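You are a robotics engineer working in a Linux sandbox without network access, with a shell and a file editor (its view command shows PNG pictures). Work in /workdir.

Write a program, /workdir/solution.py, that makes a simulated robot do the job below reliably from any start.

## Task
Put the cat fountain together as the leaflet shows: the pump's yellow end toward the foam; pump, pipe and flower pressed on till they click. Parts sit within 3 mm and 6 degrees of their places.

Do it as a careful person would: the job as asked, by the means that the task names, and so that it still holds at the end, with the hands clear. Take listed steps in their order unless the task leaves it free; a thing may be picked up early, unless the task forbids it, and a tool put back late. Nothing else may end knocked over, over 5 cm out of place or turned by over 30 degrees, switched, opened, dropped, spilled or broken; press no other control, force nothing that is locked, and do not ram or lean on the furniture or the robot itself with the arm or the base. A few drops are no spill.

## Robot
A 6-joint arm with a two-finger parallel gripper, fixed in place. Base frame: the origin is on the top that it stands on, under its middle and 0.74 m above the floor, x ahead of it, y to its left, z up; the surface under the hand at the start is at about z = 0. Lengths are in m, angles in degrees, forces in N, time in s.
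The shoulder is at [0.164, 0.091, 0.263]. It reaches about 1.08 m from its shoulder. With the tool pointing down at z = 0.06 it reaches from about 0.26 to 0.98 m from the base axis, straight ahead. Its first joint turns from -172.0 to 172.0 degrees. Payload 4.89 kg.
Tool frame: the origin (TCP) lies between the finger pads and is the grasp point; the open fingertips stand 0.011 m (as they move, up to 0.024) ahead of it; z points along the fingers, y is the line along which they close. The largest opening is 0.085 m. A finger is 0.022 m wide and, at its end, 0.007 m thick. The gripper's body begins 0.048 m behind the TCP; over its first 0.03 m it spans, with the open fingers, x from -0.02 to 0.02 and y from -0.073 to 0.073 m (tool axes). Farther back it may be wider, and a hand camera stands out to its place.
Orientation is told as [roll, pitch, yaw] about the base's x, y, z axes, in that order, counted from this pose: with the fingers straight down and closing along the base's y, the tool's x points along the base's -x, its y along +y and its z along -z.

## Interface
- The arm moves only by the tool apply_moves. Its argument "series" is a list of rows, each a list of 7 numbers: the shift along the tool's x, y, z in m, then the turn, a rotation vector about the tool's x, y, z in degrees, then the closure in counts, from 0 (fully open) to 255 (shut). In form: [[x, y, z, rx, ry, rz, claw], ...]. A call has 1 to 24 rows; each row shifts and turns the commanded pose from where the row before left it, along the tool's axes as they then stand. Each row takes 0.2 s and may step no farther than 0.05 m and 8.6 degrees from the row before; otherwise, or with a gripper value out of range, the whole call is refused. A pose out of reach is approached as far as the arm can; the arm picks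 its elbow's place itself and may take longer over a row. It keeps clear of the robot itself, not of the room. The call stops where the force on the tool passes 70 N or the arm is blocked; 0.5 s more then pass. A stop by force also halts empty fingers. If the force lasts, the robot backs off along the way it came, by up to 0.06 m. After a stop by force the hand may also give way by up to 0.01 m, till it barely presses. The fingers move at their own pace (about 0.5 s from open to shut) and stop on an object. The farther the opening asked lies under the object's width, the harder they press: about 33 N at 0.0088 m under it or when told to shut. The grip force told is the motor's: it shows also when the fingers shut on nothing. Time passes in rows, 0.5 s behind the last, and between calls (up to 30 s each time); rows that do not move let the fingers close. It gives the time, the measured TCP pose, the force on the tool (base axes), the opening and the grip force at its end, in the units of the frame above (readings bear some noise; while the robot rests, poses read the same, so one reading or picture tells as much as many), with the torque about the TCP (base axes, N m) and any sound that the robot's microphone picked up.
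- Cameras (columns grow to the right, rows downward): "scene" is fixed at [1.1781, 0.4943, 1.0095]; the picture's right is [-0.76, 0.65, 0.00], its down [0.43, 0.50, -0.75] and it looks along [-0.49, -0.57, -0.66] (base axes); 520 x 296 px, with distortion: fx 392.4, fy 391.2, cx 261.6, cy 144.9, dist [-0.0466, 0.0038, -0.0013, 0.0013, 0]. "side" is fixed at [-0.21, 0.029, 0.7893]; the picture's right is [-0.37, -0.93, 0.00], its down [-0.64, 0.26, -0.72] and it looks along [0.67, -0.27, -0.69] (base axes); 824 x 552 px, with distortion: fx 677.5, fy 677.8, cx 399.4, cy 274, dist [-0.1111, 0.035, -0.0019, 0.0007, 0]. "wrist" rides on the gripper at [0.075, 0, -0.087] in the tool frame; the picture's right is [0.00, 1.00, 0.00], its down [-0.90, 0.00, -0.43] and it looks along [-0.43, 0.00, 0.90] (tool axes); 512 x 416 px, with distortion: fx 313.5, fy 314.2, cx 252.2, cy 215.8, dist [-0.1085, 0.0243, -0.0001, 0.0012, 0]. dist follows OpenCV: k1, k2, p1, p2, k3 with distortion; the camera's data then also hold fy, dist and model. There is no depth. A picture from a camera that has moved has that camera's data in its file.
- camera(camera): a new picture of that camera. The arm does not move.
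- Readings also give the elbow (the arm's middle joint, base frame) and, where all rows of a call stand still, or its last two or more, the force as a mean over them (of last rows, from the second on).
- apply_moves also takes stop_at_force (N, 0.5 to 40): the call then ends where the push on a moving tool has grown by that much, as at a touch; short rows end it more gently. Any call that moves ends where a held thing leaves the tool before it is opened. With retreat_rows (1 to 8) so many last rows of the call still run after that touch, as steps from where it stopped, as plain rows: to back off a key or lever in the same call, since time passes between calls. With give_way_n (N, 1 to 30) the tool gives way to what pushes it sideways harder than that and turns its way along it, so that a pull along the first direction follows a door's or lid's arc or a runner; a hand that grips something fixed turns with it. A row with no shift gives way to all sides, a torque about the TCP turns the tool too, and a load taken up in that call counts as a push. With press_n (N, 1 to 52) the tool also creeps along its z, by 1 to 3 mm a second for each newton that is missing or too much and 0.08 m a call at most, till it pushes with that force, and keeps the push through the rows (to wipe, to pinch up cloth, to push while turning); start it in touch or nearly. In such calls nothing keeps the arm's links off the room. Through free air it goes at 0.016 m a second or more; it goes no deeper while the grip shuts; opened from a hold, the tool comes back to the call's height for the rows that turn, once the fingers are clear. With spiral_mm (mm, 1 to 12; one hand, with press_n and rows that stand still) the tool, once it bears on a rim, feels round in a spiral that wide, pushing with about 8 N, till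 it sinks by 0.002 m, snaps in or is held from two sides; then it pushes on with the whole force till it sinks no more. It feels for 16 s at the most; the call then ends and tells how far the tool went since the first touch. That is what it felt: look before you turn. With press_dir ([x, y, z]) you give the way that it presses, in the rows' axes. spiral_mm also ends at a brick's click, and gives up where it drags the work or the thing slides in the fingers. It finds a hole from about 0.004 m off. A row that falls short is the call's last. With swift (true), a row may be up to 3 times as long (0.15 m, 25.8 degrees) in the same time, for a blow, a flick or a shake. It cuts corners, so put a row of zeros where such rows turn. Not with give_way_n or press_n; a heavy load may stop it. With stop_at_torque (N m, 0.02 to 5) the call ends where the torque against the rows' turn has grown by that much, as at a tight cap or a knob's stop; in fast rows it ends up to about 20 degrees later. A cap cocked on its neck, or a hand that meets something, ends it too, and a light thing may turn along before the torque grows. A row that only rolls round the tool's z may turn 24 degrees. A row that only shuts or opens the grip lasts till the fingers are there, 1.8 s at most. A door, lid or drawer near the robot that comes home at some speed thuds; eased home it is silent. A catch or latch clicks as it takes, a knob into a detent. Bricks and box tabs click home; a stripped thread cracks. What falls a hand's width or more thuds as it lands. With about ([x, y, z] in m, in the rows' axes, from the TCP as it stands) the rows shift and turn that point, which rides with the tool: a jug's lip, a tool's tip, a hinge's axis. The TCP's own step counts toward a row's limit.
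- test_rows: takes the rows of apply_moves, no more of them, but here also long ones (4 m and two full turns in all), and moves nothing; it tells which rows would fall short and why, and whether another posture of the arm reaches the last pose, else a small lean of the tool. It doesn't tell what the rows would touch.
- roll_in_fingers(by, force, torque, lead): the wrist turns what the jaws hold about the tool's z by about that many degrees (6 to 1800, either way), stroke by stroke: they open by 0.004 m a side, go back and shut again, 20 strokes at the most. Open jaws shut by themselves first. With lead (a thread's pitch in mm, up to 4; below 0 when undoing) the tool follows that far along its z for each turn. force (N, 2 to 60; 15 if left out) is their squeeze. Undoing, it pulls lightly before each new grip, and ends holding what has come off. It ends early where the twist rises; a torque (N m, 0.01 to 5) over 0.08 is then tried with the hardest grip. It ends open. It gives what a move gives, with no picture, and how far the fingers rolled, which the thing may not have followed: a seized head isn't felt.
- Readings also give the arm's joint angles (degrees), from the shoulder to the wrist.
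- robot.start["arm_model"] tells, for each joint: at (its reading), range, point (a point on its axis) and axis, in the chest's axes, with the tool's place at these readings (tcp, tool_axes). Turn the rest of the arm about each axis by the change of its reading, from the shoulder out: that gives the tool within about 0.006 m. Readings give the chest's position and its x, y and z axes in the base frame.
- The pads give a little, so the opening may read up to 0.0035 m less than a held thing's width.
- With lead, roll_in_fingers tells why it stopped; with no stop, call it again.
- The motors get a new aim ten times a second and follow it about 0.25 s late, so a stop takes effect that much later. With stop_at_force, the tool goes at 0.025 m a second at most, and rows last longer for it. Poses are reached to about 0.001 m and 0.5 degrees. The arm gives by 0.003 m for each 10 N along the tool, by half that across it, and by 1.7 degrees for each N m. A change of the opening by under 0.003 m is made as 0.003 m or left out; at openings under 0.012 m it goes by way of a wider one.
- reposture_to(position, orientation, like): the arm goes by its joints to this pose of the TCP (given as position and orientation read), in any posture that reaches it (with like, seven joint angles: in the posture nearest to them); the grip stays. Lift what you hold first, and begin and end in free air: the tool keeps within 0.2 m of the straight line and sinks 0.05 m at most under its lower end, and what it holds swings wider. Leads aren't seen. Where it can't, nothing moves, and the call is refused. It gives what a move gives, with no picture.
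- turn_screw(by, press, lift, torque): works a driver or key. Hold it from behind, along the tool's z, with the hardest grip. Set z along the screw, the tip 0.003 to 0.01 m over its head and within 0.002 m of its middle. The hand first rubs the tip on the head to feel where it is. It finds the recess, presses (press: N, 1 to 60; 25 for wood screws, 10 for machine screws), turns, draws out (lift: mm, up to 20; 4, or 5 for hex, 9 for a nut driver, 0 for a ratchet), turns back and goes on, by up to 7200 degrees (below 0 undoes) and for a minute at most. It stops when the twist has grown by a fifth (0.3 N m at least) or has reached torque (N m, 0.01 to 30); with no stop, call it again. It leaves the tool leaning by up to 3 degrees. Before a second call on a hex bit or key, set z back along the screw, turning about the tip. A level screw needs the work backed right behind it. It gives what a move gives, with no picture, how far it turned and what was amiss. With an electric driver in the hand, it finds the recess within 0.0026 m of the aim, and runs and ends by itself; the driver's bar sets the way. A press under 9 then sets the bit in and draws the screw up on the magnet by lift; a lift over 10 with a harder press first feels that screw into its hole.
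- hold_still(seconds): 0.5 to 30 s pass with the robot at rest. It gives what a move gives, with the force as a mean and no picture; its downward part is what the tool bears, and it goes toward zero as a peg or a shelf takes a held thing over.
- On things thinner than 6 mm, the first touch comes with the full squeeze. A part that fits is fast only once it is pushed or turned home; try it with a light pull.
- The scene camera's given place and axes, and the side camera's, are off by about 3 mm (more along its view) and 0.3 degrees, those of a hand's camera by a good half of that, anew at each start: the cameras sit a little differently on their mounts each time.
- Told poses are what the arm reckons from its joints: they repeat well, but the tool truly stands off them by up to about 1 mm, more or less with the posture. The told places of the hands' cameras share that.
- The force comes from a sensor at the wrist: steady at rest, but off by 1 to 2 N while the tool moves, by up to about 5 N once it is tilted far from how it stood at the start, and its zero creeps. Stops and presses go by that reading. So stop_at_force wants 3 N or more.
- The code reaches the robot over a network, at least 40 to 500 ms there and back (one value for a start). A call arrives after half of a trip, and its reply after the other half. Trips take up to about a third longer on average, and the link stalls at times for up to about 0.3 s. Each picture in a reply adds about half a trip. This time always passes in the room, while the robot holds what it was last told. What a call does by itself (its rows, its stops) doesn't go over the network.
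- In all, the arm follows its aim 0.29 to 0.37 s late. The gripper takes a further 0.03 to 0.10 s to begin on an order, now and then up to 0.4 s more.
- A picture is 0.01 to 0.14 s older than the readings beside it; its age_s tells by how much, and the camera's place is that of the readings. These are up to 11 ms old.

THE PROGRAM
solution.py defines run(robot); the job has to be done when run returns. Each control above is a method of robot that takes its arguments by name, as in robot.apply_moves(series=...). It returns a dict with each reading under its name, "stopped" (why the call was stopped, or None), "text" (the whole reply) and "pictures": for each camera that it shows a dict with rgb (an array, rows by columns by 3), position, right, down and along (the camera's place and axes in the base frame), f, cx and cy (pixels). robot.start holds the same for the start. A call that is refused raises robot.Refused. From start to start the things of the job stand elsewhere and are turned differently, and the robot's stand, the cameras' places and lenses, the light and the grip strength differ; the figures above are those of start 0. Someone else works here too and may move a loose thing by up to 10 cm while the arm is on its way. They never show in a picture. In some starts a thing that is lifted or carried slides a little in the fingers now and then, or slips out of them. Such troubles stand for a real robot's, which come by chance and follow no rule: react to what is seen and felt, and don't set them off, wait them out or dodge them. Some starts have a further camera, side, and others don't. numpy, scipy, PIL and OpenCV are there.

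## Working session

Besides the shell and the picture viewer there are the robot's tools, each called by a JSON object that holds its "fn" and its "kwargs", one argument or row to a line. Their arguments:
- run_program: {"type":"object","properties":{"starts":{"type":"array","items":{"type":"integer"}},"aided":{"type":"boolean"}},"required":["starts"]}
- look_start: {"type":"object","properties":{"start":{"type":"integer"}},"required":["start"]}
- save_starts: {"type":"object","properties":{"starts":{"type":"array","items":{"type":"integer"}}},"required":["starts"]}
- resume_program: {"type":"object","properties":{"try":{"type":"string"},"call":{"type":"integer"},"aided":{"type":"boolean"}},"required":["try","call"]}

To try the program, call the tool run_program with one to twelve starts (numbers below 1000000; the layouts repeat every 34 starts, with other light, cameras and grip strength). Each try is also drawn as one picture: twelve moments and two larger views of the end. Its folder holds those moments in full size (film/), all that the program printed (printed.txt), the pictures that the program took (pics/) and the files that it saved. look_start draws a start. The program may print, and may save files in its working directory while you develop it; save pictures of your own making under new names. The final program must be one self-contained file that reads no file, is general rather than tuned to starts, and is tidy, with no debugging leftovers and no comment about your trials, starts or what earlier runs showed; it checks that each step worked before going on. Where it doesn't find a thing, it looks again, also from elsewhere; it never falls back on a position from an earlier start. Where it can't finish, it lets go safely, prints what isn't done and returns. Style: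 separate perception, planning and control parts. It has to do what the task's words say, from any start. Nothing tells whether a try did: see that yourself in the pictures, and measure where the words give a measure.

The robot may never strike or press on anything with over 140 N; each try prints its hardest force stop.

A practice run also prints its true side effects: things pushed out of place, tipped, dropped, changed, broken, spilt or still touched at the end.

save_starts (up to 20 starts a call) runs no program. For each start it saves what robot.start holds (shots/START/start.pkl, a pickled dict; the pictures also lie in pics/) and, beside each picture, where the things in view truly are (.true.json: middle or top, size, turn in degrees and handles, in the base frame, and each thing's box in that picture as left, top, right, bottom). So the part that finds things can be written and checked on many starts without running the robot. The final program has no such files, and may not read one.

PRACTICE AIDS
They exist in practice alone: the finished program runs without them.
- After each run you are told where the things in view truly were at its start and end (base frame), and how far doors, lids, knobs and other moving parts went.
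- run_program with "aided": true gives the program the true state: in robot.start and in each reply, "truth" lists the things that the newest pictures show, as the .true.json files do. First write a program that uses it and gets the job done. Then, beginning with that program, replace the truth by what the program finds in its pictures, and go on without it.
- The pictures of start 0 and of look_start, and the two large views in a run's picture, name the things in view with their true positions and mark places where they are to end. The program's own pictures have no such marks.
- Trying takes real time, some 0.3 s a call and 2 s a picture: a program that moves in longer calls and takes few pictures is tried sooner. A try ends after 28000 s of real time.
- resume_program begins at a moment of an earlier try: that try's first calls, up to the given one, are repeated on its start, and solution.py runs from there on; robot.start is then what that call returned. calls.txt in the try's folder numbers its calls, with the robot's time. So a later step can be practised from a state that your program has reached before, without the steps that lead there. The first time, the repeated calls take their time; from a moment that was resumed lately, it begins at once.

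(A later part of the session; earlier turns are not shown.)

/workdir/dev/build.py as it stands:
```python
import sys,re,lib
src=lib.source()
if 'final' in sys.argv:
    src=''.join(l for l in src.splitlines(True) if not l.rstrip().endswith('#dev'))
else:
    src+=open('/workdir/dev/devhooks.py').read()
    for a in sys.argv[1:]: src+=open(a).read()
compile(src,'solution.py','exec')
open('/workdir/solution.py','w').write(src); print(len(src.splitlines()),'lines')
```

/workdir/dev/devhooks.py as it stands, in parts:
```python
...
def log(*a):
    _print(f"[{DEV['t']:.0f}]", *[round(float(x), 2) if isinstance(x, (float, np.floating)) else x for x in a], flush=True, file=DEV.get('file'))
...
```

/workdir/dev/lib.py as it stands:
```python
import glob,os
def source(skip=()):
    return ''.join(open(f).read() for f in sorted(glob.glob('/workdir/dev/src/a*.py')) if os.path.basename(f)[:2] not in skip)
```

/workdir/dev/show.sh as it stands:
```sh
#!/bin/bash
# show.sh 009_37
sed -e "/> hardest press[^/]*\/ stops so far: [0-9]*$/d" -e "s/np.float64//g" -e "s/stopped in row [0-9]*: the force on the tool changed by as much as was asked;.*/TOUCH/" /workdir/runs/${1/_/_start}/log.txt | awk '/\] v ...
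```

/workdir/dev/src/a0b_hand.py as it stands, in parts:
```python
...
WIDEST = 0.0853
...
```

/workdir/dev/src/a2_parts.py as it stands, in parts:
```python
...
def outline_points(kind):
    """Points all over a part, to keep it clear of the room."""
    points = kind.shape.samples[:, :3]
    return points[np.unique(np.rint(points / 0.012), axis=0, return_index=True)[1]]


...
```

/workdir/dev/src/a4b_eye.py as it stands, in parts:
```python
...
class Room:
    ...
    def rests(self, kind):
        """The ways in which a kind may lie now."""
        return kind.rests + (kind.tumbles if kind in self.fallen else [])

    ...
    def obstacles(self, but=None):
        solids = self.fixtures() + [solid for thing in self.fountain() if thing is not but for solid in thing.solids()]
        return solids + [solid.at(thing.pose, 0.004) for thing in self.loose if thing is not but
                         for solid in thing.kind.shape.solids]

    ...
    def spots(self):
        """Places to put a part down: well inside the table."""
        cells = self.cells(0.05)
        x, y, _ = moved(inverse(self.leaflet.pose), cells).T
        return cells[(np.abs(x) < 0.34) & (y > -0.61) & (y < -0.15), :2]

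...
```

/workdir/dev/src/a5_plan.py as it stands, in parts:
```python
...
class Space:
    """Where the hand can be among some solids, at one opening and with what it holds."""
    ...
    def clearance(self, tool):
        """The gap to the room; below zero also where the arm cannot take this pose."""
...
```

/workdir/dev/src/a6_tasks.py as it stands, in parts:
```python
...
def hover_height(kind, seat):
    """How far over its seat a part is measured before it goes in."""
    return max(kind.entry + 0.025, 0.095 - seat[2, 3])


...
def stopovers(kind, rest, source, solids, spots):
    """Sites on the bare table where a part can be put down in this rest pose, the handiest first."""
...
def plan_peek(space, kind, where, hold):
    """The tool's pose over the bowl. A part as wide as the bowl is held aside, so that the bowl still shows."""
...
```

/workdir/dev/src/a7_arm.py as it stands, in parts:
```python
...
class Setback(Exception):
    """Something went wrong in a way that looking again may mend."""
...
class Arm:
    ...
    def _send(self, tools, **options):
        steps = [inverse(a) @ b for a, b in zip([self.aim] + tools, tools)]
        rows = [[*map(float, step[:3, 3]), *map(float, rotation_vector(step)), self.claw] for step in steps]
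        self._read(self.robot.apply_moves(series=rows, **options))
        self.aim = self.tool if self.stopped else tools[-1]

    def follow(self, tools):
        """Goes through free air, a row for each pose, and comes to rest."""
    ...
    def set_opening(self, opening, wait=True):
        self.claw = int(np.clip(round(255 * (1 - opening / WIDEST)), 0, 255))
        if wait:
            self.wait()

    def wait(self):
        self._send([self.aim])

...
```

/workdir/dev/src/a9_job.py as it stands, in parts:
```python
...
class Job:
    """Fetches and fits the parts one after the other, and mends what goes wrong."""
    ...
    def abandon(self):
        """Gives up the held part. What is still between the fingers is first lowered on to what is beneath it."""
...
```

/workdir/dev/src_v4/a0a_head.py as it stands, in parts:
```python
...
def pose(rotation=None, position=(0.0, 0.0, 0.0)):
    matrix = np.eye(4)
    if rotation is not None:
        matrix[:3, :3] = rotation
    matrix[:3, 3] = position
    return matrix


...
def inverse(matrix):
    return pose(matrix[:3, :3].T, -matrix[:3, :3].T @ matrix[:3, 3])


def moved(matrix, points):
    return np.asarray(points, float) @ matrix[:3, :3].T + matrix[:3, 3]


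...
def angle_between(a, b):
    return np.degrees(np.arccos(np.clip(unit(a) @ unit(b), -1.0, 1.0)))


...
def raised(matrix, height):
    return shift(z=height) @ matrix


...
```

{"fn": "run_program", "kwargs": {
  "starts": [74,75,76,77,78,79,80,81,82,83,84,85],
  "aided": true
}}

```text
start 74: the program ran to its end; ended at 455 s after 256 calls; force stops 0; side effects: none; picture: runs/027_start74/film.png
truly, at the start (base frame, m): fountain bowl middle [0.65, -0.112, 0.035], turned 87.0 degrees; foam strainer middle [0.79, -0.171, 0.014], turned 46.0 degrees; filter holder middle [0.265, -0.244, 0.015], turned 177.0 degrees; carbon filter middle [0.495, -0.234, 0.008], turned -180.0 degrees; carbon filter middle [0.439, -0.399, 0.008], turned 45.0 degrees; drinking dish middle [0.88, -0.451, 0.017], turned 112.0 degrees; fountain pump middle [0.847, -0.283, 0.02], turned 154.0 degrees; riser pipe middle [0.477, -0.14, 0.011], turned -5.0 degrees; flower spout middle [0.1, -0.312, 0.014], turned -100.0 degrees; leaflet middle [0.54, -0.596, 0.133], turned -179.0 degrees; long oak board middle [-0.02, -0.37, 0.008], turned 179.0 degrees
truly, at the end (base frame, m): fountain bowl middle [0.65, -0.112, 0.035], turned 87.0 degrees; foam strainer middle [0.653, -0.072, 0.02], turned 87.0 degrees; filter holder middle [0.65, -0.112, 0.063], turned -93.0 degrees; carbon filter middle [0.652, -0.057, 0.06], turned -93.0 degrees; carbon filter middle [0.648, -0.167, 0.06], turned 87.0 degrees; drinking dish middle [0.65, -0.112, 0.081], turned 87.0 degrees; fountain pump middle [0.65, -0.112, 0.026], turned 87.0 degrees; riser pipe middle [0.65, -0.112, 0.076], turned -100.0 degrees; flower spout middle [0.65, -0.112, 0.118], turned -33.0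 degrees
pump: the part has slipped on the way
then: the part has left the fingers
pipe: the part has slipped on the way
then: the part has left the fingers
dish: the part has slipped on the way
then: the part has left the fingers
The fountain is put together.

start 75: the program ran to its end; ended at 469 s after 240 calls; force stops 0; side effects: none; picture: runs/027_start75/film.png
truly, at the start (base frame, m): fountain bowl middle [0.563, -0.2, 0.035], turned -180.0 degrees; foam strainer middle [0.696, -0.258, 0.014], turned -32.0 degrees; filter holder middle [0.31, -0.226, 0.015], turned 91.0 degrees; carbon filter middle [0.45, -0.39, 0.008], turned -76.0 degrees; carbon filter middle [0.186, -0.433, 0.008], turned 99.0 degrees; drinking dish middle [0.717, -0.378, 0.017], turned 4.0 degrees; fountain pump middle [0.899, -0.201, 0.02], turned -35.0 degrees; riser pipe middle [0.313, -0.531, 0.011], turned -167.0 degrees; flower spout middle [0.16, -0.286, 0.014], turned -166.0 degrees; leaflet middle [0.582, -0.625, 0.133], turned 179.0 degrees
truly, at the end (base frame, m): fountain bowl middle [0.563, -0.2, 0.035], turned -180.0 degrees; foam strainer middle [0.523, -0.2, 0.02], turned 0.0 degrees; filter holder middle [0.564, -0.201, 0.063], turned -180.0 degrees; carbon filter middle [0.509, -0.201, 0.06], turned 0.0 degrees; carbon filter middle [0.619, -0.2, 0.06], turned -180.0 degrees; drinking dish middle [0.563, -0.201, 0.081], turned 0.0 degrees; fountain pump middle [0.563, -0.2, 0.026], turned -180.0 degrees; riser pipe middle [0.563, -0.2, 0.076], turned 106.0 degrees; flower spout middle [0.563, -0.2, 0.118], turned -120.0 degrees
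dish: the part has slipped on the way
then: the part has left the fingers
The fountain is put together.

start 76: the program ran to its end; ended at 440 s after 230 calls; force stops 0; side effects: none; picture: runs/027_start76/film.png
truly, at the start (base frame, m): fountain bowl middle [0.44, -0.139, 0.035], turned 63.0 degrees; foam strainer middle [0.382, 0.313, 0.014], turned 169.0 degrees; filter holder middle [0.595, -0.323, 0.015], turned -37.0 degrees; carbon filter middle [0.657, -0.086, 0.008], turned 140.0 degrees; carbon filter middle [0.895, -0.287, 0.008], turned 158.0 degrees; drinking dish middle [0.39, 0.117, 0.017], turned -145.0 degrees; fountain pump middle [0.486, 0.316, 0.02], turned -79.0 degrees; riser pipe middle [0.725, -0.187, 0.011], turned -61.0 degrees; flower spout middle [0.891, -0.088, 0.014], turned 75.0 degrees
truly, at the end (base frame, m): fountain bowl middle [0.44, -0.139, 0.035], turned 63.0 degrees; foam strainer middle [0.459, -0.104, 0.02], turned 63.0 degrees; filter holder middle [0.44, -0.139, 0.063], turned -117.0 degrees; carbon filter middle [0.464, -0.089, 0.06], turned 63.0 degrees; carbon filter middle [0.414, -0.187, 0.06], turned 63.0 degrees; drinking dish middle [0.44, -0.138, 0.081], turned -117.0 degrees; fountain pump middle [0.44, -0.139, 0.026], turned 62.0 degrees; riser pipe middle [0.44, -0.139, 0.076], turned 112.0 degrees; flower spout middle [0.44, -0.139, 0.118], turned 63.0 degrees
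The fountain is put together.

start 77: the program ran to its end; ended at 337 s after 204 calls; force stops 0; side effects: none; picture: runs/027_start77/film.png
truly, at the start (base frame, m): fountain bowl middle [0.567, -0.265, 0.035], turned -90.0 degrees; foam strainer middle [0.825, -0.194, 0.014], turned 177.0 degrees; filter holder middle [0.333, -0.201, 0.015], turned -60.0 degrees; carbon filter middle [0.31, -0.396, 0.008], turned 132.0 degrees; carbon filter middle [0.228, -0.516, 0.008], turned 58.0 degrees; drinking dish middle [0.787, -0.47, 0.017], turned -106.0 degrees; fountain pump middle [0.595, -0.454, 0.02], turned -102.0 degrees; riser pipe middle [0.126, -0.341, 0.011], turned -37.0 degrees; flower spout middle [0.43, -0.397, 0.014], turned -148.0 degrees; leaflet middle [0.459, -0.692, 0.133], turned 179.0 degrees
truly, at the end (base frame, m): fountain bowl middle [0.567, -0.265, 0.035], turned -90.0 degrees; foam strainer middle [0.568, -0.304, 0.02], turned -89.0 degrees; filter holder middle [0.568, -0.265, 0.063], turned -90.0 degrees; carbon filter middle [0.568, -0.32, 0.06], turned 90.0 degrees; carbon filter middle [0.568, -0.211, 0.06], turned 90.0 degrees; drinking dish middle [0.567, -0.265, 0.081], turned -90.0 degrees; fountain pump middle [0.567, -0.265, 0.026], turned -90.0 degrees; riser pipe middle [0.567, -0.265, 0.076], turned 165.0 degrees; flower spout middle [0.567, -0.265, 0.118], turned -150.0 degrees
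The fountain is put together.

start 78: the program ran to its end; ended at 364 s after 204 calls; force stops 0; side effects: none; picture: runs/027_start78/film.png
truly, at the start (base frame, m): fountain bowl middle [0.354, 0.042, 0.035], turned -45.0 degrees; foam strainer middle [0.311, 0.336, 0.014], turned 100.0 degrees; filter holder middle [0.486, -0.183, 0.015], turned 46.0 degrees; carbon filter middle [0.497, 0.201, 0.008], turned 41.0 degrees; carbon filter middle [0.755, -0.106, 0.008], turned -69.0 degrees; drinking dish middle [0.183, 0.199, 0.017], turned -63.0 degrees; fountain pump middle [0.128, 0.377, 0.02], turned 146.0 degrees; riser pipe middle [0.593, -0.071, 0.011], turned 178.0 degrees; flower spout middle [0.604, 0.071, 0.014], turned -71.0 degrees; long oak board middle [0.841, -0.247, 0.008], turned -46.0 degrees
truly, at the end (base frame, m): fountain bowl middle [0.353, 0.043, 0.035], turned -45.0 degrees; foam strainer middle [0.382, 0.015, 0.02], turned 136.0 degrees; filter holder middle [0.354, 0.043, 0.063], turned 135.0 degrees; carbon filter middle [0.393, 0.004, 0.06], turned -45.0 degrees; carbon filter middle [0.314, 0.081, 0.06], turned -45.0 degrees; drinking dish middle [0.352, 0.043, 0.081], turned -45.0 degrees; fountain pump middle [0.353, 0.043, 0.026], turned -44.0 degrees; riser pipe middle [0.353, 0.043, 0.076], turned 73.0 degrees; flower spout middle [0.353, 0.043, 0.118], turned -104.0 degrees; leaflet middle [0.586, 0.364, 0.133], turned -46.0 degrees
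The fountain is put together.

start 79: the program ran to its end; ended at 464 s after 223 calls; force stops 0; side effects: none; picture: runs/027_start79/film.png
truly, at the start (base frame, m): fountain bowl middle [0.612, -0.243, 0.035], turned 90.0 degrees; foam strainer middle [0.71, -0.466, 0.014], turned 132.0 degrees; filter holder middle [0.396, -0.144, 0.015], turned 93.0 degrees; carbon filter middle [0.414, -0.402, 0.008], turned 43.0 degrees; carbon filter middle [0.183, -0.363, 0.008], turned 175.0 degrees; drinking dish middle [0.906, -0.507, 0.017], turned 87.0 degrees; fountain pump middle [0.77, -0.28, 0.02], turned 176.0 degrees; riser pipe middle [0.301, -0.478, 0.011], turned -23.0 degrees; flower spout middle [0.298, -0.354, 0.014], turned -129.0 degrees
truly, at the end (base frame, m): fountain bowl middle [0.613, -0.243, 0.035], turned 90.0 degrees; foam strainer middle [0.612, -0.203, 0.02], turned 91.0 degrees; filter holder middle [0.613, -0.243, 0.063], turned 90.0 degrees; carbon filter middle [0.612, -0.188, 0.06], turned 91.0 degrees; carbon filter middle [0.614, -0.297, 0.06], turned -90.0 degrees; drinking dish middle [0.612, -0.243, 0.081], turned 90.0 degrees; fountain pump middle [0.613, -0.243, 0.026], turned 91.0 degrees; riser pipe middle [0.613, -0.243, 0.076], turned 166.0 degrees; flower spout middle [0.613, -0.243, 0.118], turned -89.0 degrees
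The fountain is put together.

start 80: the program ran to its end; ended at 448 s after 262 calls; force stops 0; side effects: none; picture: runs/027_start80/film.png
truly, at the start (base frame, m): fountain bowl middle [0.537, -0.154, 0.035], turned 2.0 degrees; foam strainer middle [0.79, -0.26, 0.014], turned 128.0 degrees; filter holder middle [0.245, -0.253, 0.015], turned 158.0 degrees; carbon filter middle [0.419, -0.439, 0.008], turned 35.0 degrees; carbon filter middle [0.141, -0.488, 0.008], turned -106.0 degrees; drinking dish middle [0.649, -0.394, 0.017], turned 5.0 degrees; fountain pump middle [0.715, -0.271, 0.02], turned 175.0 degrees; riser pipe middle [0.147, -0.393, 0.011], turned -164.0 degrees; flower spout middle [0.491, -0.325, 0.014], turned -97.0 degrees; leaflet middle [0.541, -0.642, 0.133], turned 179.0 degrees
truly, at the end (base frame, m): fountain bowl middle [0.537, -0.154, 0.035], turned 2.0 degrees; foam strainer middle [0.577, -0.153, 0.02], turned 2.0 degrees; filter holder middle [0.537, -0.155, 0.063], turned -178.0 degrees; carbon filter middle [0.592, -0.153, 0.06], turned 2.0 degrees; carbon filter middle [0.483, -0.157, 0.06], turned 2.0 degrees; drinking dish middle [0.537, -0.154, 0.081], turned 2.0 degrees; fountain pump middle [0.537, -0.154, 0.026], turned 2.0 degrees; riser pipe middle [0.537, -0.154, 0.076], turned 144.0 degrees; flower spout middle [0.537, -0.154, 0.118], turned -58.0 degrees
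second filter: the part has slipped on the way
then: the part has left the fingers
second filter: the part has slipped on the way
then: the part has left the fingers
The fountain is put together.

start 81: the program ran to its end; ended at 487 s after 225 calls; force stops 0; side effects: none; picture: runs/027_start81/film.png
truly, at the start (base frame, m): fountain bowl middle [0.413, 0.066, 0.035], turned 3.0 degrees; foam strainer middle [0.165, 0.252, 0.014], turned 32.0 degrees; filter holder middle [0.717, 0.144, 0.015], turned 11.0 degrees; carbon filter middle [0.611, 0.456, 0.008], turned 48.0 degrees; carbon filter middle [0.848, 0.399, 0.008], turned 7.0 degrees; drinking dish middle [0.33, 0.28, 0.017], turned -3.0 degrees; fountain pump middle [0.135, 0.611, 0.02], turned 0.0 degrees; riser pipe middle [0.68, 0.265, 0.011], turned -177.0 degrees; flower spout middle [0.502, 0.358, 0.014], turned -143.0 degrees
truly, at the end (base frame, m): fountain bowl middle [0.413, 0.066, 0.035], turned 3.0 degrees; foam strainer middle [0.453, 0.068, 0.02], turned -177.0 degrees; filter holder middle [0.413, 0.066, 0.063], turned 3.0 degrees; carbon filter middle [0.468, 0.069, 0.06], turned 3.0 degrees; carbon filter middle [0.359, 0.063, 0.06], turned 3.0 degrees; drinking dish middle [0.413, 0.066, 0.081], turned 3.0 degrees; fountain pump middle [0.413, 0.066, 0.026], turned 3.0 degrees; riser pipe middle [0.413, 0.066, 0.076], turned -40.0 degrees; flower spout middle [0.413, 0.066, 0.118], turned -177.0 degrees
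The fountain is put together.

start 82: the program ran to its end; ended at 439 s after 244 calls; force stops 0; side effects: none; picture: runs/027_start82/film.png
truly, at the start (base frame, m): fountain bowl middle [0.379, -0.505, 0.035], turned -6.0 degrees; foam strainer middle [0.395, -0.121, 0.014], turned -89.0 degrees; filter holder middle [0.283, -0.723, 0.015], turned -93.0 degrees; carbon filter middle [0.544, -0.878, 0.008], turned -115.0 degrees; carbon filter middle [0.478, -0.684, 0.008], turned 121.0 degrees; drinking dish middle [0.403, -0.294, 0.017], turned -88.0 degrees; fountain pump middle [0.235, -0.353, 0.02], turned -173.0 degrees; riser pipe middle [0.051, -0.639, 0.011], turned 115.0 degrees; flower spout middle [0.041, -0.74, 0.014], turned -159.0 degrees
truly, at the end (base frame, m): fountain bowl middle [0.379, -0.505, 0.035], turned -6.0 degrees; foam strainer middle [0.419, -0.509, 0.02], turned 174.0 degrees; filter holder middle [0.379, -0.505, 0.063], turned -6.0 degrees; carbon filter middle [0.325, -0.499, 0.06], turned 174.0 degrees; carbon filter middle [0.434, -0.51, 0.06], turned 174.0 degrees; drinking dish middle [0.379, -0.504, 0.081], turned 174.0 degrees; fountain pump middle [0.379, -0.505, 0.026], turned -6.0 degrees; riser pipe middle [0.379, -0.505, 0.076], turned -150.0 degrees; flower spout middle [0.379, -0.505, 0.118], turned -126.0 degrees; leaflet middle [0.666, -0.488, 0.133], turned -94.0 degrees
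pipe: the part has slipped on the way
then: the part has left the fingers
The fountain is put together.

start 83: the program ran to its end; ended at 407 s after 239 calls; force stops 0; side effects: none; picture: runs/027_start83/film.png
truly, at the start (base frame, m): fountain bowl middle [0.542, -0.246, 0.035], turned -177.0 degrees; foam strainer middle [0.892, -0.336, 0.014], turned -10.0 degrees; filter holder middle [0.322, -0.111, 0.015], turned 77.0 degrees; carbon filter middle [0.519, -0.398, 0.008], turned 176.0 degrees; carbon filter middle [0.15, -0.424, 0.008], turned -108.0 degrees; drinking dish middle [0.756, -0.379, 0.017], turned 84.0 degrees; fountain pump middle [0.825, -0.199, 0.02], turned 95.0 degrees; riser pipe middle [0.321, -0.285, 0.011], turned 20.0 degrees; flower spout middle [0.421, -0.446, 0.014], turned 121.0 degrees; leaflet middle [0.446, -0.615, 0.133], turned 178.0 degrees
truly, at the end (base frame, m): fountain bowl middle [0.542, -0.247, 0.035], turned -177.0 degrees; foam strainer middle [0.502, -0.248, 0.02], turned 3.0 degrees; filter holder middle [0.543, -0.247, 0.063], turned 3.0 degrees; carbon filter middle [0.488, -0.25, 0.06], turned -177.0 degrees; carbon filter middle [0.597, -0.244, 0.06], turned 3.0 degrees; drinking dish middle [0.542, -0.247, 0.081], turned 3.0 degrees; fountain pump middle [0.542, -0.247, 0.026], turned -177.0 degrees; riser pipe middle [0.542, -0.247, 0.076], turned 78.0 degrees; flower spout middle [0.542, -0.247, 0.118], turned 123.0 degrees; leaflet middle [0.446, -0.615, 0.133], turned 178.0 degrees
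dish: the part has slipped on the way
then: the part has left the fingers
The fountain is put together.

start 84: the program ran to its end; ended at 463 s after 256 calls; force stops 0; side effects: none; picture: runs/027_start84/film.png
truly, at the start (base frame, m): fountain bowl middle [0.526, -0.193, 0.035], turned 95.0 degrees; foam strainer middle [0.929, -0.216, 0.014], turned 149.0 degrees; filter holder middle [0.309, -0.111, 0.015], turned 81.0 degrees; carbon filter middle [0.5, -0.407, 0.008], turned -132.0 degrees; carbon filter middle [0.327, -0.407, 0.008], turned -16.0 degrees; drinking dish middle [0.738, -0.381, 0.017], turned 92.0 degrees; fountain pump middle [0.73, -0.195, 0.02], turned 123.0 degrees; riser pipe middle [0.198, -0.392, 0.011], turned 117.0 degrees; flower spout middle [0.308, -0.29, 0.014], turned -84.0 degrees; leaflet middle [0.552, -0.627, 0.133], turned -180.0 degrees
truly, at the end (base frame, m): fountain bowl middle [0.525, -0.139, 0.035], turned 94.0 degrees; foam strainer middle [0.522, -0.1, 0.02], turned 95.0 degrees; filter holder middle [0.526, -0.14, 0.063], turned 94.0 degrees; carbon filter middle [0.522, -0.085, 0.06], turned -85.0 degrees; carbon filter middle [0.529, -0.195, 0.06], turned 94.0 degrees; drinking dish middle [0.524, -0.139, 0.081], turned 95.0 degrees; fountain pump middle [0.525, -0.139, 0.026], turned 94.0 degrees; riser pipe middle [0.525, -0.139, 0.076], turned 86.0 degrees; flower spout middle [0.525, -0.139, 0.118], turned -26.0 degrees
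bowl: the bowl is not where it seemed to be
pipe: the part has slipped on the way
then: the part has left the fingers
The fountain is put together.

start 85: the program ran to its end; ended at 405 s after 206 calls; force stops 0; side effects: none; picture: runs/027_start85/film.png
truly, at the start (base frame, m): fountain bowl middle [0.516, -0.23, 0.035], turned -84.0 degrees; foam strainer middle [0.768, -0.535, 0.014], turned -58.0 degrees; filter holder middle [0.306, -0.207, 0.015], turned -168.0 degrees; carbon filter middle [0.593, -0.424, 0.008], turned 116.0 degrees; carbon filter middle [0.369, -0.44, 0.008], turned -60.0 degrees; drinking dish middle [0.849, -0.297, 0.017], turned -69.0 degrees; fountain pump middle [0.686, -0.201, 0.02], turned 84.0 degrees; riser pipe middle [0.115, -0.479, 0.011], turned 62.0 degrees; flower spout middle [0.228, -0.415, 0.014], turned -44.0 degrees; leaflet middle [0.478, -0.635, 0.133], turned -178.0 degrees
truly, at the end (base frame, m): fountain bowl middle [0.516, -0.229, 0.035], turned -84.0 degrees; foam strainer middle [0.52, -0.269, 0.02], turned 96.0 degrees; filter holder middle [0.515, -0.23, 0.063], turned -84.0 degrees; carbon filter middle [0.521, -0.285, 0.06], turned 96.0 degrees; carbon filter middle [0.508, -0.176, 0.06], turned -83.0 degrees; drinking dish middle [0.516, -0.229, 0.081], turned -84.0 degrees; fountain pump middle [0.516, -0.229, 0.026], turned -84.0 degrees; riser pipe middle [0.516, -0.229, 0.076], turned -98.0 degrees; flower spout middle [0.516, -0.229, 0.118], turned -24.0 degrees; leaflet middle [0.478, -0.635, 0.133], turned -178.0 degrees
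The fountain is put together.
```

```bash
cd /workdir/dev; cp -r src src_v5; for s in 74 75 80 82 83 84; do echo == $s; ./show.sh 027_$s | grep -B4 -A9 "slipped" | cut -c1-190; done | head -170
```

```text
== 74
v8 [57] lying pump 0.61 -0.4,0.5,-1 0.39
v9 [59] lying pump 0.59 -0.3,0.5,-0 0.32
[65] gripped 0.04 0.04 28.2
[67]    > stopped in row 7: the held thing left the tool; the commanded pose is now the measured one
pump: the part has slipped on the way
v10 [67] far swing 0.25 0.2 [ 3.32 -0.42 -1.21] [ 0.01 -7.93 -0.14]
[67] held pump slid-sag [ 0.33 -0.34  6.71] [-0.03 -0.2  -2.55] [0.12 0.13 0.15 0.2  0.25]
then: the part has left the fingers
v11 [73] spot [('pump', 0.73, '0.3,0.6,1'), ('pump', 0.72, '-13.0,-9.1,-90'), ('pump', 0.7, '12.2,9.5,91'), ('pump', 0.59, '-15.2,-15.6,-90'), ('pump', 0.51, '10.7,3.6,91'), ('pump', 0.35, '
[73] missing [] 0.13
[73] PLAN pump True 0.06 0.01 0.0
v12 [77] lying pump 0.65 0.6,0.6,-0 0.27
v13 [81] lying pump 0.6 0.8,0.6,-0 0.35
[88] gripped 0.04 0.04 27.9
--
v28 [179] lying pipe 0.67 0.2,1.1,85 4.78
v29 [181] lying pipe 0.62 0.4,1.4,85 0.38
[187] gripped 0.02 0.02 27.7
[189]    > stopped in row 6: the held thing left the tool; the commanded pose is now the measured one
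pipe: the part has slipped on the way
v30 [189] far swing 0.3 0.0 [ 4.38  0.35 -3.31] [ -0.04 -92.13  -0.12]
[189] held pipe fast [-0.01 -0.03  0.  ] [ 0.   -0.   -0.01] [0.   0.   0.01 0.01 0.01]
then: the part has left the fingers
v31 [194] spot [('pipe', 0.2, '-217.3,126.3,-14'), ('pipe', 0.18, '-232.3,136.4,-16')]
[194] missing ['pipe'] 0.13
v32 [198] spot [('pipe', 0.53, '0.3,0.4,90'), ('pipe', 0.38, '0.0,-0.7,-93')]
[198] missing [] 0.13
[198] PLAN pipe True 2.55 55.0 37.6
v33 [203] lying pipe 0.7 0.7,1.0,89 0.83
--
v58 [355] lying dish 0.63 -0.3,0.1,0 0.46
v59 [358] lying dish 0.64 -0.3,0.3,1 0.49
[364] gripped 0.04 0.04 27.5
[366]    > stopped in row 6: the held thing left the tool; the commanded pose is now the measured one
dish: the part has slipped on the way
v60 [366] far swing 0.12 0.04 [-6.11  0.01 -5.63] [ 0.3  40.27 -0.56]
[366] held dish fast [-0.06  0.03 -0.01] [ 0.01 -0.01 -0.04] [0.04 0.04 0.04 0.06 0.1 ]
then: the part has left the fingers
v61 [374] leaflet [0.71 0.23 0.04] 0.78 97
[374] spot [('dish', 0.6, '1.0,0.2,0')]
[374] missing [] 0.13
[374] PLAN dish True 0.17 10.01 10.0
v62 [379] lying dish 0.66 0.3,0.7,0 0.95
v63 [382] lying dish 0.65 0.1,0.7,0 0.3
== 75
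v51 [365] lying dish 0.74 0.6,-0.1,-0 0.31
v52 [367] lying dish 0.67 0.7,-0.1,-0 0.25
[374] gripped 0.04 0.04 43.0
[376]    > stopped in row 7: the held thing left the tool; the commanded pose is now the measured one
dish: the part has slipped on the way
v53 [376] far swing 0.12 0.08 [ 5.79  0.04 -1.7 ] [  0.03 -14.75   0.2 ]
[376] held dish fast [ 1.07 -0.04  0.06] [0.01 0.06 0.11] [0.08 0.07 0.08 0.08 0.09]
then: the part has left the fingers
v54 [382] spot [('dish', 0.81, '-0.2,-0.4,-0')]
[382] missing [] 0.13
[382] PLAN dish True 0.01 0.03 0.0
v55 [385] lying dish 0.71 -0.1,-0.2,0 0.28
v56 [388] lying dish 0.68 -0.0,-0.0,-0 0.23
[394] gripped 0.04 0.04 42.4
== 80
v46 [290] lying filter 0.83 0.9,0.7,-0 0.28
[296] gripped 0.04 0.04 27.9
v47 [298] held filter fast [ 0.27 -0.1  -0.04] [ 0.01 -0.16 -0.22] [0.73 0.74 0.73 0.74 0.74]
[301]    > heard: thud / stopped in row 10: the held thing left the tool; the commanded pose is now the measured one
second filter: the part has slipped on the way
v48 [301] far swing 0.39 0.04 [ 2.13 -0.57 -0.92] [  0.17 -88.79  -0.08]
then: the part has left the fingers
v49 [307] leaflet [-8.1  -0.03  0.32] 0.79 63
[307] spot [('filter', 0.39, '0.4,0.2,1')]
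[307] missing ['filter'] 0.13
v50 [312] spot [('filter', 0.8, '1.0,0.6,0')]
[312] missing [] 0.13
[312] PLAN second filter True 0.27 0.01 0.0
v51 [317] lying filter 0.86 0.6,1.0,0 0.61
v52 [320] lying filter 0.86 0.6,1.0,0 0.13
[327] gripped 0.04 0.04 27.3
[329]    > stopped in row 6: the held thing left the tool; the commanded pose is now the measured one
second filter: the part has slipped on the way
v53 [329] far swing 0.3 0.04 [-7.48  0.93  3.49] [  0.16 -26.65   1.5 ]
[329] held filter fast [-0.04  0.02  0.01] [-0.   -0.01 -0.01] [0.04 0.03 0.1  0.08 0.13]
then: the part has left the fingers
v54 [335] leaflet [-0.4  -0.27  0.01] 0.82 99
[335] spot [('filter', 0.87, '1.1,0.2,0'), ('filter', 0.28, '4.5,3.3,-179')]
[335] missing [] 0.13
[335] PLAN second filter True 0.27 0.0 0.0
v55 [339] lying filter 0.86 1.1,0.0,0 0.24
v56 [343] lying filter 0.86 1.0,0.4,0 0.4
== 82
v22 [161] lying pipe 0.65 -0.4,0.0,0 4.76
v23 [163] lying pipe 0.7 -0.3,0.6,0 0.55
[169] gripped 0.02 0.02 42.9
[170]    > stopped in row 7: the held thing left the tool; the commanded pose is now the measured one
pipe: the part has slipped on the way
v24 [170] held pipe slid-free [-5.27 -0.1  -1.22] [ 0.02 -3.73  0.21] [0.15 0.15 0.15 0.15 0.44]
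then: the part has left the fingers
v25 [175] spot [('pipe', 0.52, '-0.1,-0.5,-86'), ('pipe', 0.35, '-0.3,-0.6,96'), ('pipe', 0.18, '-9.8,15.4,-1')]
[175] missing [] 0.13
[175] PLAN pipe False 0.06 0.02 0.0
v26 [186] lying pipe 0.71 -0.1,0.1,-85 1.42
v27 [189] lying pipe 0.65 0.3,0.1,-85 0.36
[195] gripped 0.02 0.02 43.3
v28 [197] held pipe fast [-0.71  0.12 -0.02] [-0.    0.16 -0.11] [0.68 0.68 0.68 0.69 0.7 ]
== 83
v45 [280] lying dish 0.53 0.4,-0.0,0 1.38
v46 [283] lying dish 0.39 0.1,-0.4,1 0.6
[289] gripped 0.04 0.04 31.5
[291]    > stopped in row 6: the held thing left the tool; the commanded pose is now the measured one
dish: the part has slipped on the way
v47 [291] far swing 0.11 0.1 [ 0.49  0.19 -0.97] [-0.04 -0.49 -0.23]
[291] held dish fast [ 0.39 -0.14  0.01] [ 0.02  0.   -0.18] [0.1  0.07 0.1  0.11 0.11]
then: the part has left the fingers
v48 [297] leaflet [-0.04  0.3  -0.22] 0.73 75
[297] spot [('dish', 0.39, '0.3,1.5,0')]
[297] missing ['dish'] 0.13
v49 [302] spot [('dish', 0.56, '-0.1,0.1,0'), ('dish', 0.29, '-20.0,2.3,0')]
[302] missing [] 0.13
[302] PLAN dish True 0.09 0.04 0.0
== 84
v25 [157] lying pipe 0.48 0.4,0.7,-0 0.12
[163] gripped 0.02 0.02 28.6
v26 [165] held pipe fast [-0.15  0.22 -0.02] [-0.   -0.1  -0.01] [0.62 0.62 0.62 0.62 0.63]
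[167]    > stopped in row 5: the held thing left the tool; the commanded pose is now the measured one
pipe: the part has slipped on the way
v27 [167] far swing 0.31 0.02 [-2.64  0.04 -3.6 ] [-0.   40.71  0.01]
[167] held pipe fast [ 0.29 -0.04  0.03] [ 0.   -0.02 -0.01] [0.02 0.02 0.02 0.03 0.03]
then: the part has left the fingers
v28 [173] leaflet [-2.13 -0.97 -0.41] 0.74 94
[173] spot []
[173] missing ['pipe'] 0.13
v29 [180] spot [('pipe', 0.57, '0.3,0.2,-92'), ('pipe', 0.44, '-0.9,-0.5,90')]
[180] missing [] 0.13
[180] PLAN pipe False 0.15 0.0 0.0
```

```bash
cd /workdir/dev; cat > stress.py <<'EOF'


# ---- stress harness
_insert = Job.insert
ST = dict(rng=None, n={})
def stress_insert(self, step, planned):
    arm, room, scout, kind = self.arm, self.room, self.scout, step.kind
    if ST['rng'] is None:
        ST['rng'] = np.random.default_rng(int(abs(room.bowl.pose[0, 3]) * 1e7) + SEED)
    rng, n = ST['rng'], ST['n'].get(step.name, 0)
    modes = MODES.get(step.name, '')
    if n >= len(modes):
        return _insert(self, step, planned)
    ST['n'][step.name] = n + 1
    space = scout.space()
    if modes[n] == 'r':
        goal = plan_peek(space, kind, raised(planned, hover_height(kind, planned)), room.hold)
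        route = space.route(arm.aim, goal)
        k = max(1, int(len(route) * rng.uniform(*SHARE)))
        while k > 22:
            arm.follow(route[:k - 12]); route = route[k - 12:]; k = 12
        arm._send(route[:k])
    else:
        sites = stopovers(kind, kind.rests[0], room.held.pose, room.obstacles(), room.spots())[:40]
        pts = outline_points(kind)
        for i in range(4000):
            spot = sites[rng.integers(len(sites))].where[:2, 3]
            R = Rotation.random(random_state=rng).as_matrix()
            if R[2, 2] > (-0.3 if modes[n] == 'f' else 0.5) + i / 4000: continue
            where = pose(R, (*spot, 0.0)); where[:3, 3] -= moved(where, pts.mean(axis=0)) - (*spot, 0)
            where = raised(where, rng.uniform(0.02, 0.08) - moved(where, pts)[:, 2].min())
            tool = where @ room.hold.tool
            if space.clearance(tool) > 0.012 and Space(room.obstacles(), WIDEST).clearance(tool) > 0.012:
                route = space.route(arm.aim, tool)
                if route:
                    arm.follow(route); break
    held = arm.tool @ inverse(room.hold.tool)
    log('DROP', step.name, modes[n], held[:3, 3], angle_between(held[:3, 2], Z), 'from bowl', (inverse(room.bowl.pose) @ held)[:2, 3])
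    arm.set_opening(min(WIDEST, room.hold.width + 0.02))
    arm.wait()
    room.held.pose = self.origin = held
    self.abandon()
    raise Setback("stress drop")
Job.insert = stress_insert
Job.ATTEMPTS = 14
EOF
cat > st_a.py <<'EOF'
SEED=0; SHARE=(0.3,1.0)
MODES={'pump':'tf','foam':'tf','first filter':'f','second filter':'t','flower':'ft'}
EOF
python3 build.py stress.py st_a.py
```

```text
2288 lines
```

{"fn": "run_program", "kwargs": {
  "starts": [77],
  "aided": true
}}

```text
start 77: the program ran to its end; ended at 969 s after 354 calls; force stops 0; side effects: none; picture: runs/028_start77/film.png
truly, at the start (base frame, m): fountain bowl middle [0.567, -0.265, 0.035], turned -90.0 degrees; foam strainer middle [0.825, -0.194, 0.014], turned 177.0 degrees; filter holder middle [0.333, -0.201, 0.015], turned -60.0 degrees; carbon filter middle [0.31, -0.396, 0.008], turned 132.0 degrees; carbon filter middle [0.228, -0.516, 0.008], turned 58.0 degrees; drinking dish middle [0.787, -0.47, 0.017], turned -106.0 degrees; fountain pump middle [0.595, -0.454, 0.02], turned -102.0 degrees; riser pipe middle [0.126, -0.341, 0.011], turned -37.0 degrees; flower spout middle [0.43, -0.397, 0.014], turned -148.0 degrees; leaflet middle [0.459, -0.692, 0.133], turned 179.0 degrees
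truly, at the end (base frame, m): fountain bowl middle [0.601, -0.31, 0.035], turned -90.0 degrees; foam strainer middle [0.825, -0.194, 0.014], turned 177.0 degrees; filter holder middle [0.333, -0.201, 0.015], turned -60.0 degrees; carbon filter middle [0.298, -0.383, 0.008], turned 128.0 degrees; carbon filter middle [0.228, -0.516, 0.008], turned 58.0 degrees; drinking dish middle [0.787, -0.47, 0.017], turned -106.0 degrees; fountain pump middle [0.329, -0.418, 0.018], turned -63.0 degrees; riser pipe middle [0.126, -0.341, 0.011], turned -37.0 degrees; flower spout middle [0.43, -0.397, 0.014], turned -148.0 degrees; leaflet middle [0.459, -0.692, 0.133], turned 179.0 degrees
pump: the part has slipped on the way
then: the part has left the fingers
pump: stress drop
pump: stress drop
pump: there is no way to take the part there
pump: there is no way to take the part there
pump: there is no way to take the part there
pump: there is no way to take the part there
pump: the part is not where it was seen
pump: the part has been moved
pump: the part has been moved
pump: the part has been moved
pump: the part has been moved
pump: the part is not where it was seen
pump: the part is not where it was seen
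Stopped: gave up on the pump
Not done: pump, foam, pipe, filter holder, first filter, second filter, dish, flower
```

```bash
cd /workdir/dev; ./show.sh 028_77 | cut -c1-230 | sed -n 12,140p
```

```text
v7 [47] leaflet [0.65 0.19 0.06] 0.7 101
[47] spot [('foam', 0.75, '0.2,0.1,-1'), ('pipe', 0.18, '584.1,-164.7,120'), ('pump', 0.29, '0.6,-1.4,-1'), ('dish', 0.47, '1.7,-0.6,0')]
[47] missing ['dish'] 0.13
v8 [57] leaflet [ 0.81 -1.32 -0.31] 0.55 209
[57] spot [('pump', 0.35, '-2.8,-0.3,7'), ('dish', 0.42, '0.2,2.7,0'), ('flower', 0.56, '-0.8,2.3,1')]
[57] missing ['dish'] 0.13
v9 [68] spot [('foam', 0.36, '-770.8,370.5,63'), ('pipe', 0.3, '289.7,122.5,156'), ('pipe', 0.24, '235.0,56.3,60'), ('pipe', 0.22, '188.8,62.6,162'), ('dish', 0.3, '-437.5,267.2,46'), ('dish', 0.3, '-444.8,279.6,46'), ('holder', 0
[68] missing ['dish'] 0.13
v10 [77] leaflet [ 1.06 -3.08 -0.33] 0.56 311
[77] spot [('filter', 0.73, '-0.3,0.1,0')]
[77] missing ['dish'] 0.13
v11 [83] leaflet [ 1.07 -3.36 -0.38] 0.55 439
[83] spot [('pump', 0.47, '3.0,0.2,-9'), ('pump', 0.34, '-8.3,-35.6,178'), ('filter', 0.75, '-1.1,0.6,0')]
[83] missing ['dish'] 0.13
v12 [90] spot [('pipe', 0.2, '705.2,-213.5,111'), ('dish', 0.53, '0.2,1.0,-0')]
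[90] missing [] 0.13
[90] PLAN pump True 0.02 0.01 0.0
v13 [101] lying pump 0.37 -0.1,0.5,-1 3.09
v14 [103] lying pump 0.33 -0.4,-0.5,-0 0.99
[108] gripped 0.04 0.04 39.9
[111]    > stopped in row 7: the held thing left the tool; the commanded pose is now the measured one
pump: the part has slipped on the way
v15 [111] far swing 0.11 0.0 [-1.92  0.11 -0.5 ] [ -0.01 -90.24   0.01]
[111] held pump fast [-0.01  0.   -0.  ] [-0. -0.  0.] [0. 0. 0. 0. 0.]
then: the part has left the fingers
v16 [115] spot [('pump', 0.2, '213.5,-74.2,49')]
[115] missing ['pump'] 0.13
v17 [119] spot [('pump', 0.45, '0.5,1.4,0'), ('pump', 0.38, '-10.0,12.3,93'), ('pump', 0.34, '7.0,-12.6,-95'), ('pump', 0.27, '-25.7,-32.5,-92'), ('pump', 0.27, '7.0,4.5,-1'), ('pump', 0.24, '3.0,-16.0,-94'), ('pump', 0.22, '-43.4
[119] missing [] 0.13
[119] PLAN pump True 0.84 20.0 20.0
v18 [125] lying pump 0.34 -0.3,0.6,-0 1.16
v19 [128] lying pump 0.39 -0.0,0.1,-0 0.56
[134] gripped 0.05 0.05 39.9
v20 [136] held pump fast [0.52 0.32 0.04] [ 0.03 -0.01 -0.03] [0.59 0.59 0.59 0.57 0.59]
[141] DROP pump t [ 0.37 -0.51  0.09] 77.82 from bowl [ 0.2  -0.23]
pump: stress drop
v21 [149] spot [('pump', 0.57, '-3.9,-19.3,-90'), ('pump', 0.52, '3.1,14.4,90'), ('pump', 0.51, '-0.9,-4.8,-0'), ('pump', 0.51, '7.7,13.1,91'), ('pump', 0.45, '1.9,-18.1,-88'), ('pump', 0.21, '18.8,-3.5,0')]
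[149] missing [] 0.13
[149] PLAN pump False 3.32 45.0 45.0
v22 [162] lying pump 0.63 -4.1,-19.9,-90 0.63
v23 [165] lying pump 0.5 -4.1,-19.4,-89 0.58
[172] gripped 0.05 0.05 40.0
v24 [174] held pump fast [ 0.16  0.27 -0.07] [-0.02  0.17  0.23] [0.55 0.57 0.55 0.56 0.56]
v25 [184] held pump fast [ 0.42 -0.11  0.34] [-0.   -0.24 -0.12] [0.48 0.49 0.49 0.52 0.53]
[188]    > TOUCH
[190] PLAN pump True 0.03 0.0 0.0
v26 [195] lying pump 0.57 -0.0,0.3,-1 0.51
v27 [198] lying pump 0.56 0.1,-0.1,-0 0.47
[203] gripped 0.04 0.04 39.9
v28 [205] held pump fast [-0.17  0.19  0.11] [ 0.   -0.12  0.09] [0.69 0.7  0.69 0.68 0.7 ]
[211] DROP pump f [ 0.39 -0.49  0.09] 81.13 from bowl [ 0.18 -0.21]
pump: stress drop
v29 [220] spot [('pump', 0.47, '18.4,8.9,-92'), ('pump', 0.45, '-10.7,-4.6,88'), ('pump', 0.33, '5.2,3.9,-4'), ('pump', 0.26, '-7.6,-11.1,90'), ('pump', 0.24, '5.2,-5.9,2'), ('pump', 0.23, '-1.7,7.9,1'), ('pump', 0.23, '33.9,-26.2
[220] missing ['pump'] 0.13
v30 [223] spot [('pump', 0.46, '-11.3,-5.4,91'), ('pump', 0.39, '17.0,9.4,-89'), ('pump', 0.34, '1.0,3.4,1')]
[223] missing ['pump'] 0.13
v31 [228] spot [('pump', 0.6, '-10.6,-4.5,88'), ('pump', 0.58, '18.5,9.2,-92'), ('pump', 0.48, '3.7,3.7,3'), ('pump', 0.41, '-124.2,-342.4,60'), ('pump', 0.4, '-111.9,-361.6,-31'), ('pump', 0.38, '-127.2,-378.2,60'), ('pump', 0.32
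[228] missing [] 0.13
pump: there is no way to take the part there
v32 [232] spot [('pump', 0.53, '17.8,9.4,-90'), ('pump', 0.49, '-10.5,-4.1,87'), ('pump', 0.4, '4.6,3.8,-2'), ('pump', 0.24, '34.9,-24.7,-90'), ('pump', 0.23, '6.6,-39.1,90'), ('pump', 0.2, '18.0,-32.3,179'), ('pump', 0.2, '28.1,-
[232] missing ['pump'] 0.13
v33 [236] spot [('pump', 0.59, '-10.5,-5.3,92'), ('pump', 0.58, '17.8,9.8,-90'), ('pump', 0.58, '3.7,2.6,1'), ('pump', 0.49, '-18.7,-4.3,90'), ('pump', 0.43, '9.6,11.2,-88'), ('pump', 0.38, '-12.9,14.7,0'), ('pump', 0.23, '-13.6,-
[236] missing ['pump'] 0.13
v34 [242] spot [('pump', 0.26, '505.6,-17.2,137'), ('pump', 0.22, '405.0,-112.2,-44')]
[242] missing ['pump'] 0.13
v35 [247] spot []
[247] missing ['pump'] 0.13
v36 [252] spot []
[252] missing ['pump'] 0.13
v37 [258] spot []
[258] missing ['pump'] 0.13
v38 [264] spot [('pump', 0.38, '-40.7,6.8,-167'), ('pump', 0.24, '-51.5,20.2,-83'), ('pump', 0.24, '-75.1,3.2,99'), ('pump', 0.22, '-56.4,-0.1,-176')]
[264] missing ['pump'] 0.13
v39 [269] spot []
[269] missing ['pump'] 0.13
v40 [273] spot []
[273] missing ['pump'] 0.13
v41 [277] spot [('pump', 0.33, '-8.0,-22.0,50'), ('pump', 0.33, '5.3,-20.0,133'), ('pump', 0.25, '-8.9,-10.9,110'), ('pump', 0.24, '1.7,-40.9,140'), ('pump', 0.22, '9.0,-8.8,-40'), ('pump', 0.21, '23.5,-29.0,-129')]
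[277] missing ['pump'] 0.13
v42 [282] spot []
[282] missing ['pump'] 0.13
v43 [286] spot []
[286] missing ['pump'] 0.13
v44 [290] spot []
[290] missing ['pump'] 0.13
v45 [297] spot [('pump', 0.33, '-518.0,-176.9,-6'), ('pump', 0.27, '-525.2,-193.9,82'), ('pump', 0.24, '-497.4,-165.4,-25'), ('pump', 0.2, '-345.4,121.4,149')]
[297] missing ['pump'] 0.13
v46 [307] spot []
[307] missing ['pump'] 0.13
v47 [313] spot []
[313] missing ['pump'] 0.13
v48 [318] spot [('pump', 0.28, '-347.5,-175.6,-25'), ('pump', 0.23, '-361.0,-189.5,63')]
[318] missing ['pump'] 0.13
v49 [326] spot [('pump', 0.3, '654.4,192.8,-117'), ('pump', 0.3, '636.8,178.3,155'), ('pump', 0.23, '618.6,192.0,64'), ('pump', 0.21, '701.5,193.8,65')]
[326] missing ['pump'] 0.13
v50 [332] spot []
[332] missing ['pump'] 0.13
v51 [337] spot [('pump', 0.23, '-18.9,28.0,109')]
[337] missing ['pump'] 0.13
v52 [341] spot [('pump', 0.22, '-103.8,-334.9,-30')]
[341] missing ['pump'] 0.13
v53 [348] spot [('pump', 0.37, '-271.6,761.1,91'), ('pump', 0.36, '-201.6,853.2,81'), ('pump', 0.35, '-189.4,815.2,79'), ('pump', 0.3, '-268.2,783.9,2'), ('pump', 0.3, '-191.6,867.0,170')]
[348] missing ['pump'] 0.13
v54 [354] spot []
[354] missing ['pump'] 0.13
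v55 [360] spot [('pump', 0.27, '694.1,144.9,64'), ('pump', 0.23, '694.2,131.1,63'), ('pump', 0.21, '649.0,143.5,-116')]
[360] missing ['pump'] 0.13
v56 [366] spot [('pump', 0.52, '-10.5,-5.5,90'), ('pump', 0.51, '18.2,9.0,-90'), ('pump', 0.49, '-14.4,-1.1,90'), ('pump', 0.42, '2.0,1.6,0'), ('pump', 0.4, '18.1,15.2,-90'), ('pump', 0.4, '-2.7,20.4,0'), ('pump', 0.32, '11.2,-8.1
[366] missing ['pump'] 0.13
v57 [373] spot [('pump', 0.35, '838.3,415.9,6'), ('pump', 0.3, '654.3,195.0,-116'), ('pump', 0.3, '637.3,180.5,155'), ('pump', 0.23, '693.8,195.7,63'), ('pump', 0.21, '727.0,152.8,-26')]
[373] missing ['pump'] 0.13
v58 [383] spot [('pump', 0.37, '-540.2,-206.3,-9'), ('pump', 0.33, '-511.7,-197.1,-9')]
[383] missing ['pump'] 0.13
v59 [394] spot [('pump', 0.33, '657.9,171.7,-116'), ('pump', 0.25, '657.6,193.0,-116'), ('pump', 0.25, '644.1,178.6,156'), ('pump', 0.23, '657.0,165.7,-117'), ('pump', 0.22, '642.9,207.7,-25')]
[394] missing ['pump'] 0.13
v60 [411] spot [('pump', 0.4, '-537.6,-254.2,-106'), ('pump', 0.38, '-566.3,-245.5,-16'), ('pump', 0.38, '-556.8,-243.7,-16'), ('pump', 0.3, '-582.1,-262.9,74'), ('pump', 0.25, '-600.7,-26.3,89'), ('pump', 0.23, '-593.1,-41.9,89')
[411] missing ['pump'] 0.13
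[411] missing [] 0.0
pump: there is no way to take the part there
v61 [418] spot [('pump', 0.47, '-11.1,-4.1,87'), ('pump', 0.44, '18.5,8.8,-94'), ('pump', 0.38, '5.2,3.7,-5'), ('pump', 0.21, '6.1,-39.2,90'), ('pump', 0.21, '34.5,-24.8,-90'), ('pump', 0.21, '6.3,9.8,-8')]
[418] missing ['pump'] 0.13
v62 [422] spot [('pump', 0.52, '17.3,9.4,-90'), ('pump', 0.52, '-11.6,-5.5,91'), ('pump', 0.41, '-11.8,25.4,-79'), ('pump', 0.36, '-14.6,5.6,-170'), ('pump', 0.27, '18.0,31.3,-168'), ('pump', 0.2, '44.2,14.8,-105')]
[422] missing ['pump'] 0.13
v63 [426] spot [('pump', 0.54, '-24.4,38.3,-80'), ('pump', 0.36, '-19.0,39.7,105'), ('pump', 0.24, '22.8,8.6,-102'), ('pump', 0.23, '16.7,-3.1,-179'), ('pump', 0.22, '16.7,17.4,-51')]
[426] missing ['pump'] 0.13
v64 [432] spot [('pump', 0.24, '-87.1,-119.7,33'), ('pump', 0.24, '-107.9,-109.7,35'), ('pump', 0.24, '-59.7,-135.8,-148')]
[432] missing ['pump'] 0.13
v65 [437] spot [('pump', 0.72, '0.7,-1.5,2'), ('pump', 0.69, '-10.7,-6.4,90'), ('pump', 0.55, '17.4,9.0,-83'), ('pump', 0.4, '31.5,24.8,-80'), ('pump', 0.33, '380.6,89.5,-118'), ('pump', 0.32, '28.8,17.1,7'), ('pump', 0.26, '53.9,
[437] missing ['pump'] 0.13
```

```bash
cd /workdir/dev; python3 vw.py 028_77 1.0 22 29 30 31 32 33 56 62 65;  ./show.sh 028_77 | cut -c1-200 | grep -v "missing\|spot" | tail -50
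```

```text
v19 [128] lying pump 0.39 -0.0,0.1,-0 0.56
[134] gripped 0.05 0.05 39.9
v20 [136] held pump fast [0.52 0.32 0.04] [ 0.03 -0.01 -0.03] [0.59 0.59 0.59 0.57 0.59]
[141] DROP pump t [ 0.37 -0.51  0.09] 77.82 from bowl [ 0.2  -0.23]
pump: stress drop
[149] PLAN pump False 3.32 45.0 45.0
v22 [162] lying pump 0.63 -4.1,-19.9,-90 0.63
v23 [165] lying pump 0.5 -4.1,-19.4,-89 0.58
[172] gripped 0.05 0.05 40.0
v24 [174] held pump fast [ 0.16  0.27 -0.07] [-0.02  0.17  0.23] [0.55 0.57 0.55 0.56 0.56]
v25 [184] held pump fast [ 0.42 -0.11  0.34] [-0.   -0.24 -0.12] [0.48 0.49 0.49 0.52 0.53]
[188]    > TOUCH
[190] PLAN pump True 0.03 0.0 0.0
v26 [195] lying pump 0.57 -0.0,0.3,-1 0.51
v27 [198] lying pump 0.56 0.1,-0.1,-0 0.47
[203] gripped 0.04 0.04 39.9
v28 [205] held pump fast [-0.17  0.19  0.11] [ 0.   -0.12  0.09] [0.69 0.7  0.69 0.68 0.7 ]
[211] DROP pump f [ 0.39 -0.49  0.09] 81.13 from bowl [ 0.18 -0.21]
pump: stress drop
pump: there is no way to take the part there
pump: there is no way to take the part there
v89 [581] perched flower [(0.59, '-10.2,-0.6,90', 29, 92), (0.56, '18.5,12.0,-90', 23, 87), (0.5, '-11.8,7.5,88', 35, 95), (0.49, '2.9,3.7,1', 11, 3)]
v90 [584] perched filter [(0.58, '-10.9,-6.3,90', 27, 90), (0.54, '18.8,7.8,-90', 24, 91), (0.53, '0.8,2.1,0', 11, 0), (0.39, '-19.8,40.1,101', 29, 83)]
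v91 [588] perched filter [(0.7, '-13.6,-7.2,93', 25, 86), (0.7, '0.1,1.8,4', 18, 16), (0.64, '14.8,8.7,-89', 26, 93), (0.45, '-93.2,-105.1,31', 23, 62)]
pump: there is no way to take the part there
pump: there is no way to take the part there
[726] PLAN pump True 0.43 0.01 0.0
v117 [737] lying pump 0.14 11.0,15.0,0 52.83
pump: the part is not where it was seen
v145 [919] perched flower [(0.62, '0.1,21.0,0', 37, 90), (0.61, '-6.5,1.6,89', 38, 100), (0.61, '22.1,11.1,-92', 30, 85), (0.57, '-6.7,-2.3,88', 33, 96)]
[919] PLAN pump False 2.48 56.12 35.0
v146 [926] lying perched 0.3 -8.9,21.2,3
pump: the part has been moved
[928] PLAN pump False 1.69 45.14 30.0
v147 [930] lying perched 0.37 -9.9,17.5,-11
pump: the part has been moved
[930] PLAN pump False 1.06 34.28 25.0
v148 [934] lying perched 0.33 -9.9,23.4,3
pump: the part has been moved
[934] PLAN pump False 1.85 58.2 15.0
v149 [938] lying perched 0.42 -7.4,19.9,-0
pump: the part has been moved
[940] PLAN pump False 2.39 60.25 5.0
v150 [944] lying perched 0.06 -6.9,19.6,-2
pump: the part is not where it was seen
[957] PLAN pump False 3.17 50.0 40.0
v154 [966] lying pump 0.12 6.7,-39.4,91 5.36
pump: the part is not where it was seen
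Stopped: gave up on the pump
Not done: pump, foam, pipe, filter holder, first filter, second filter, dish, flower
```

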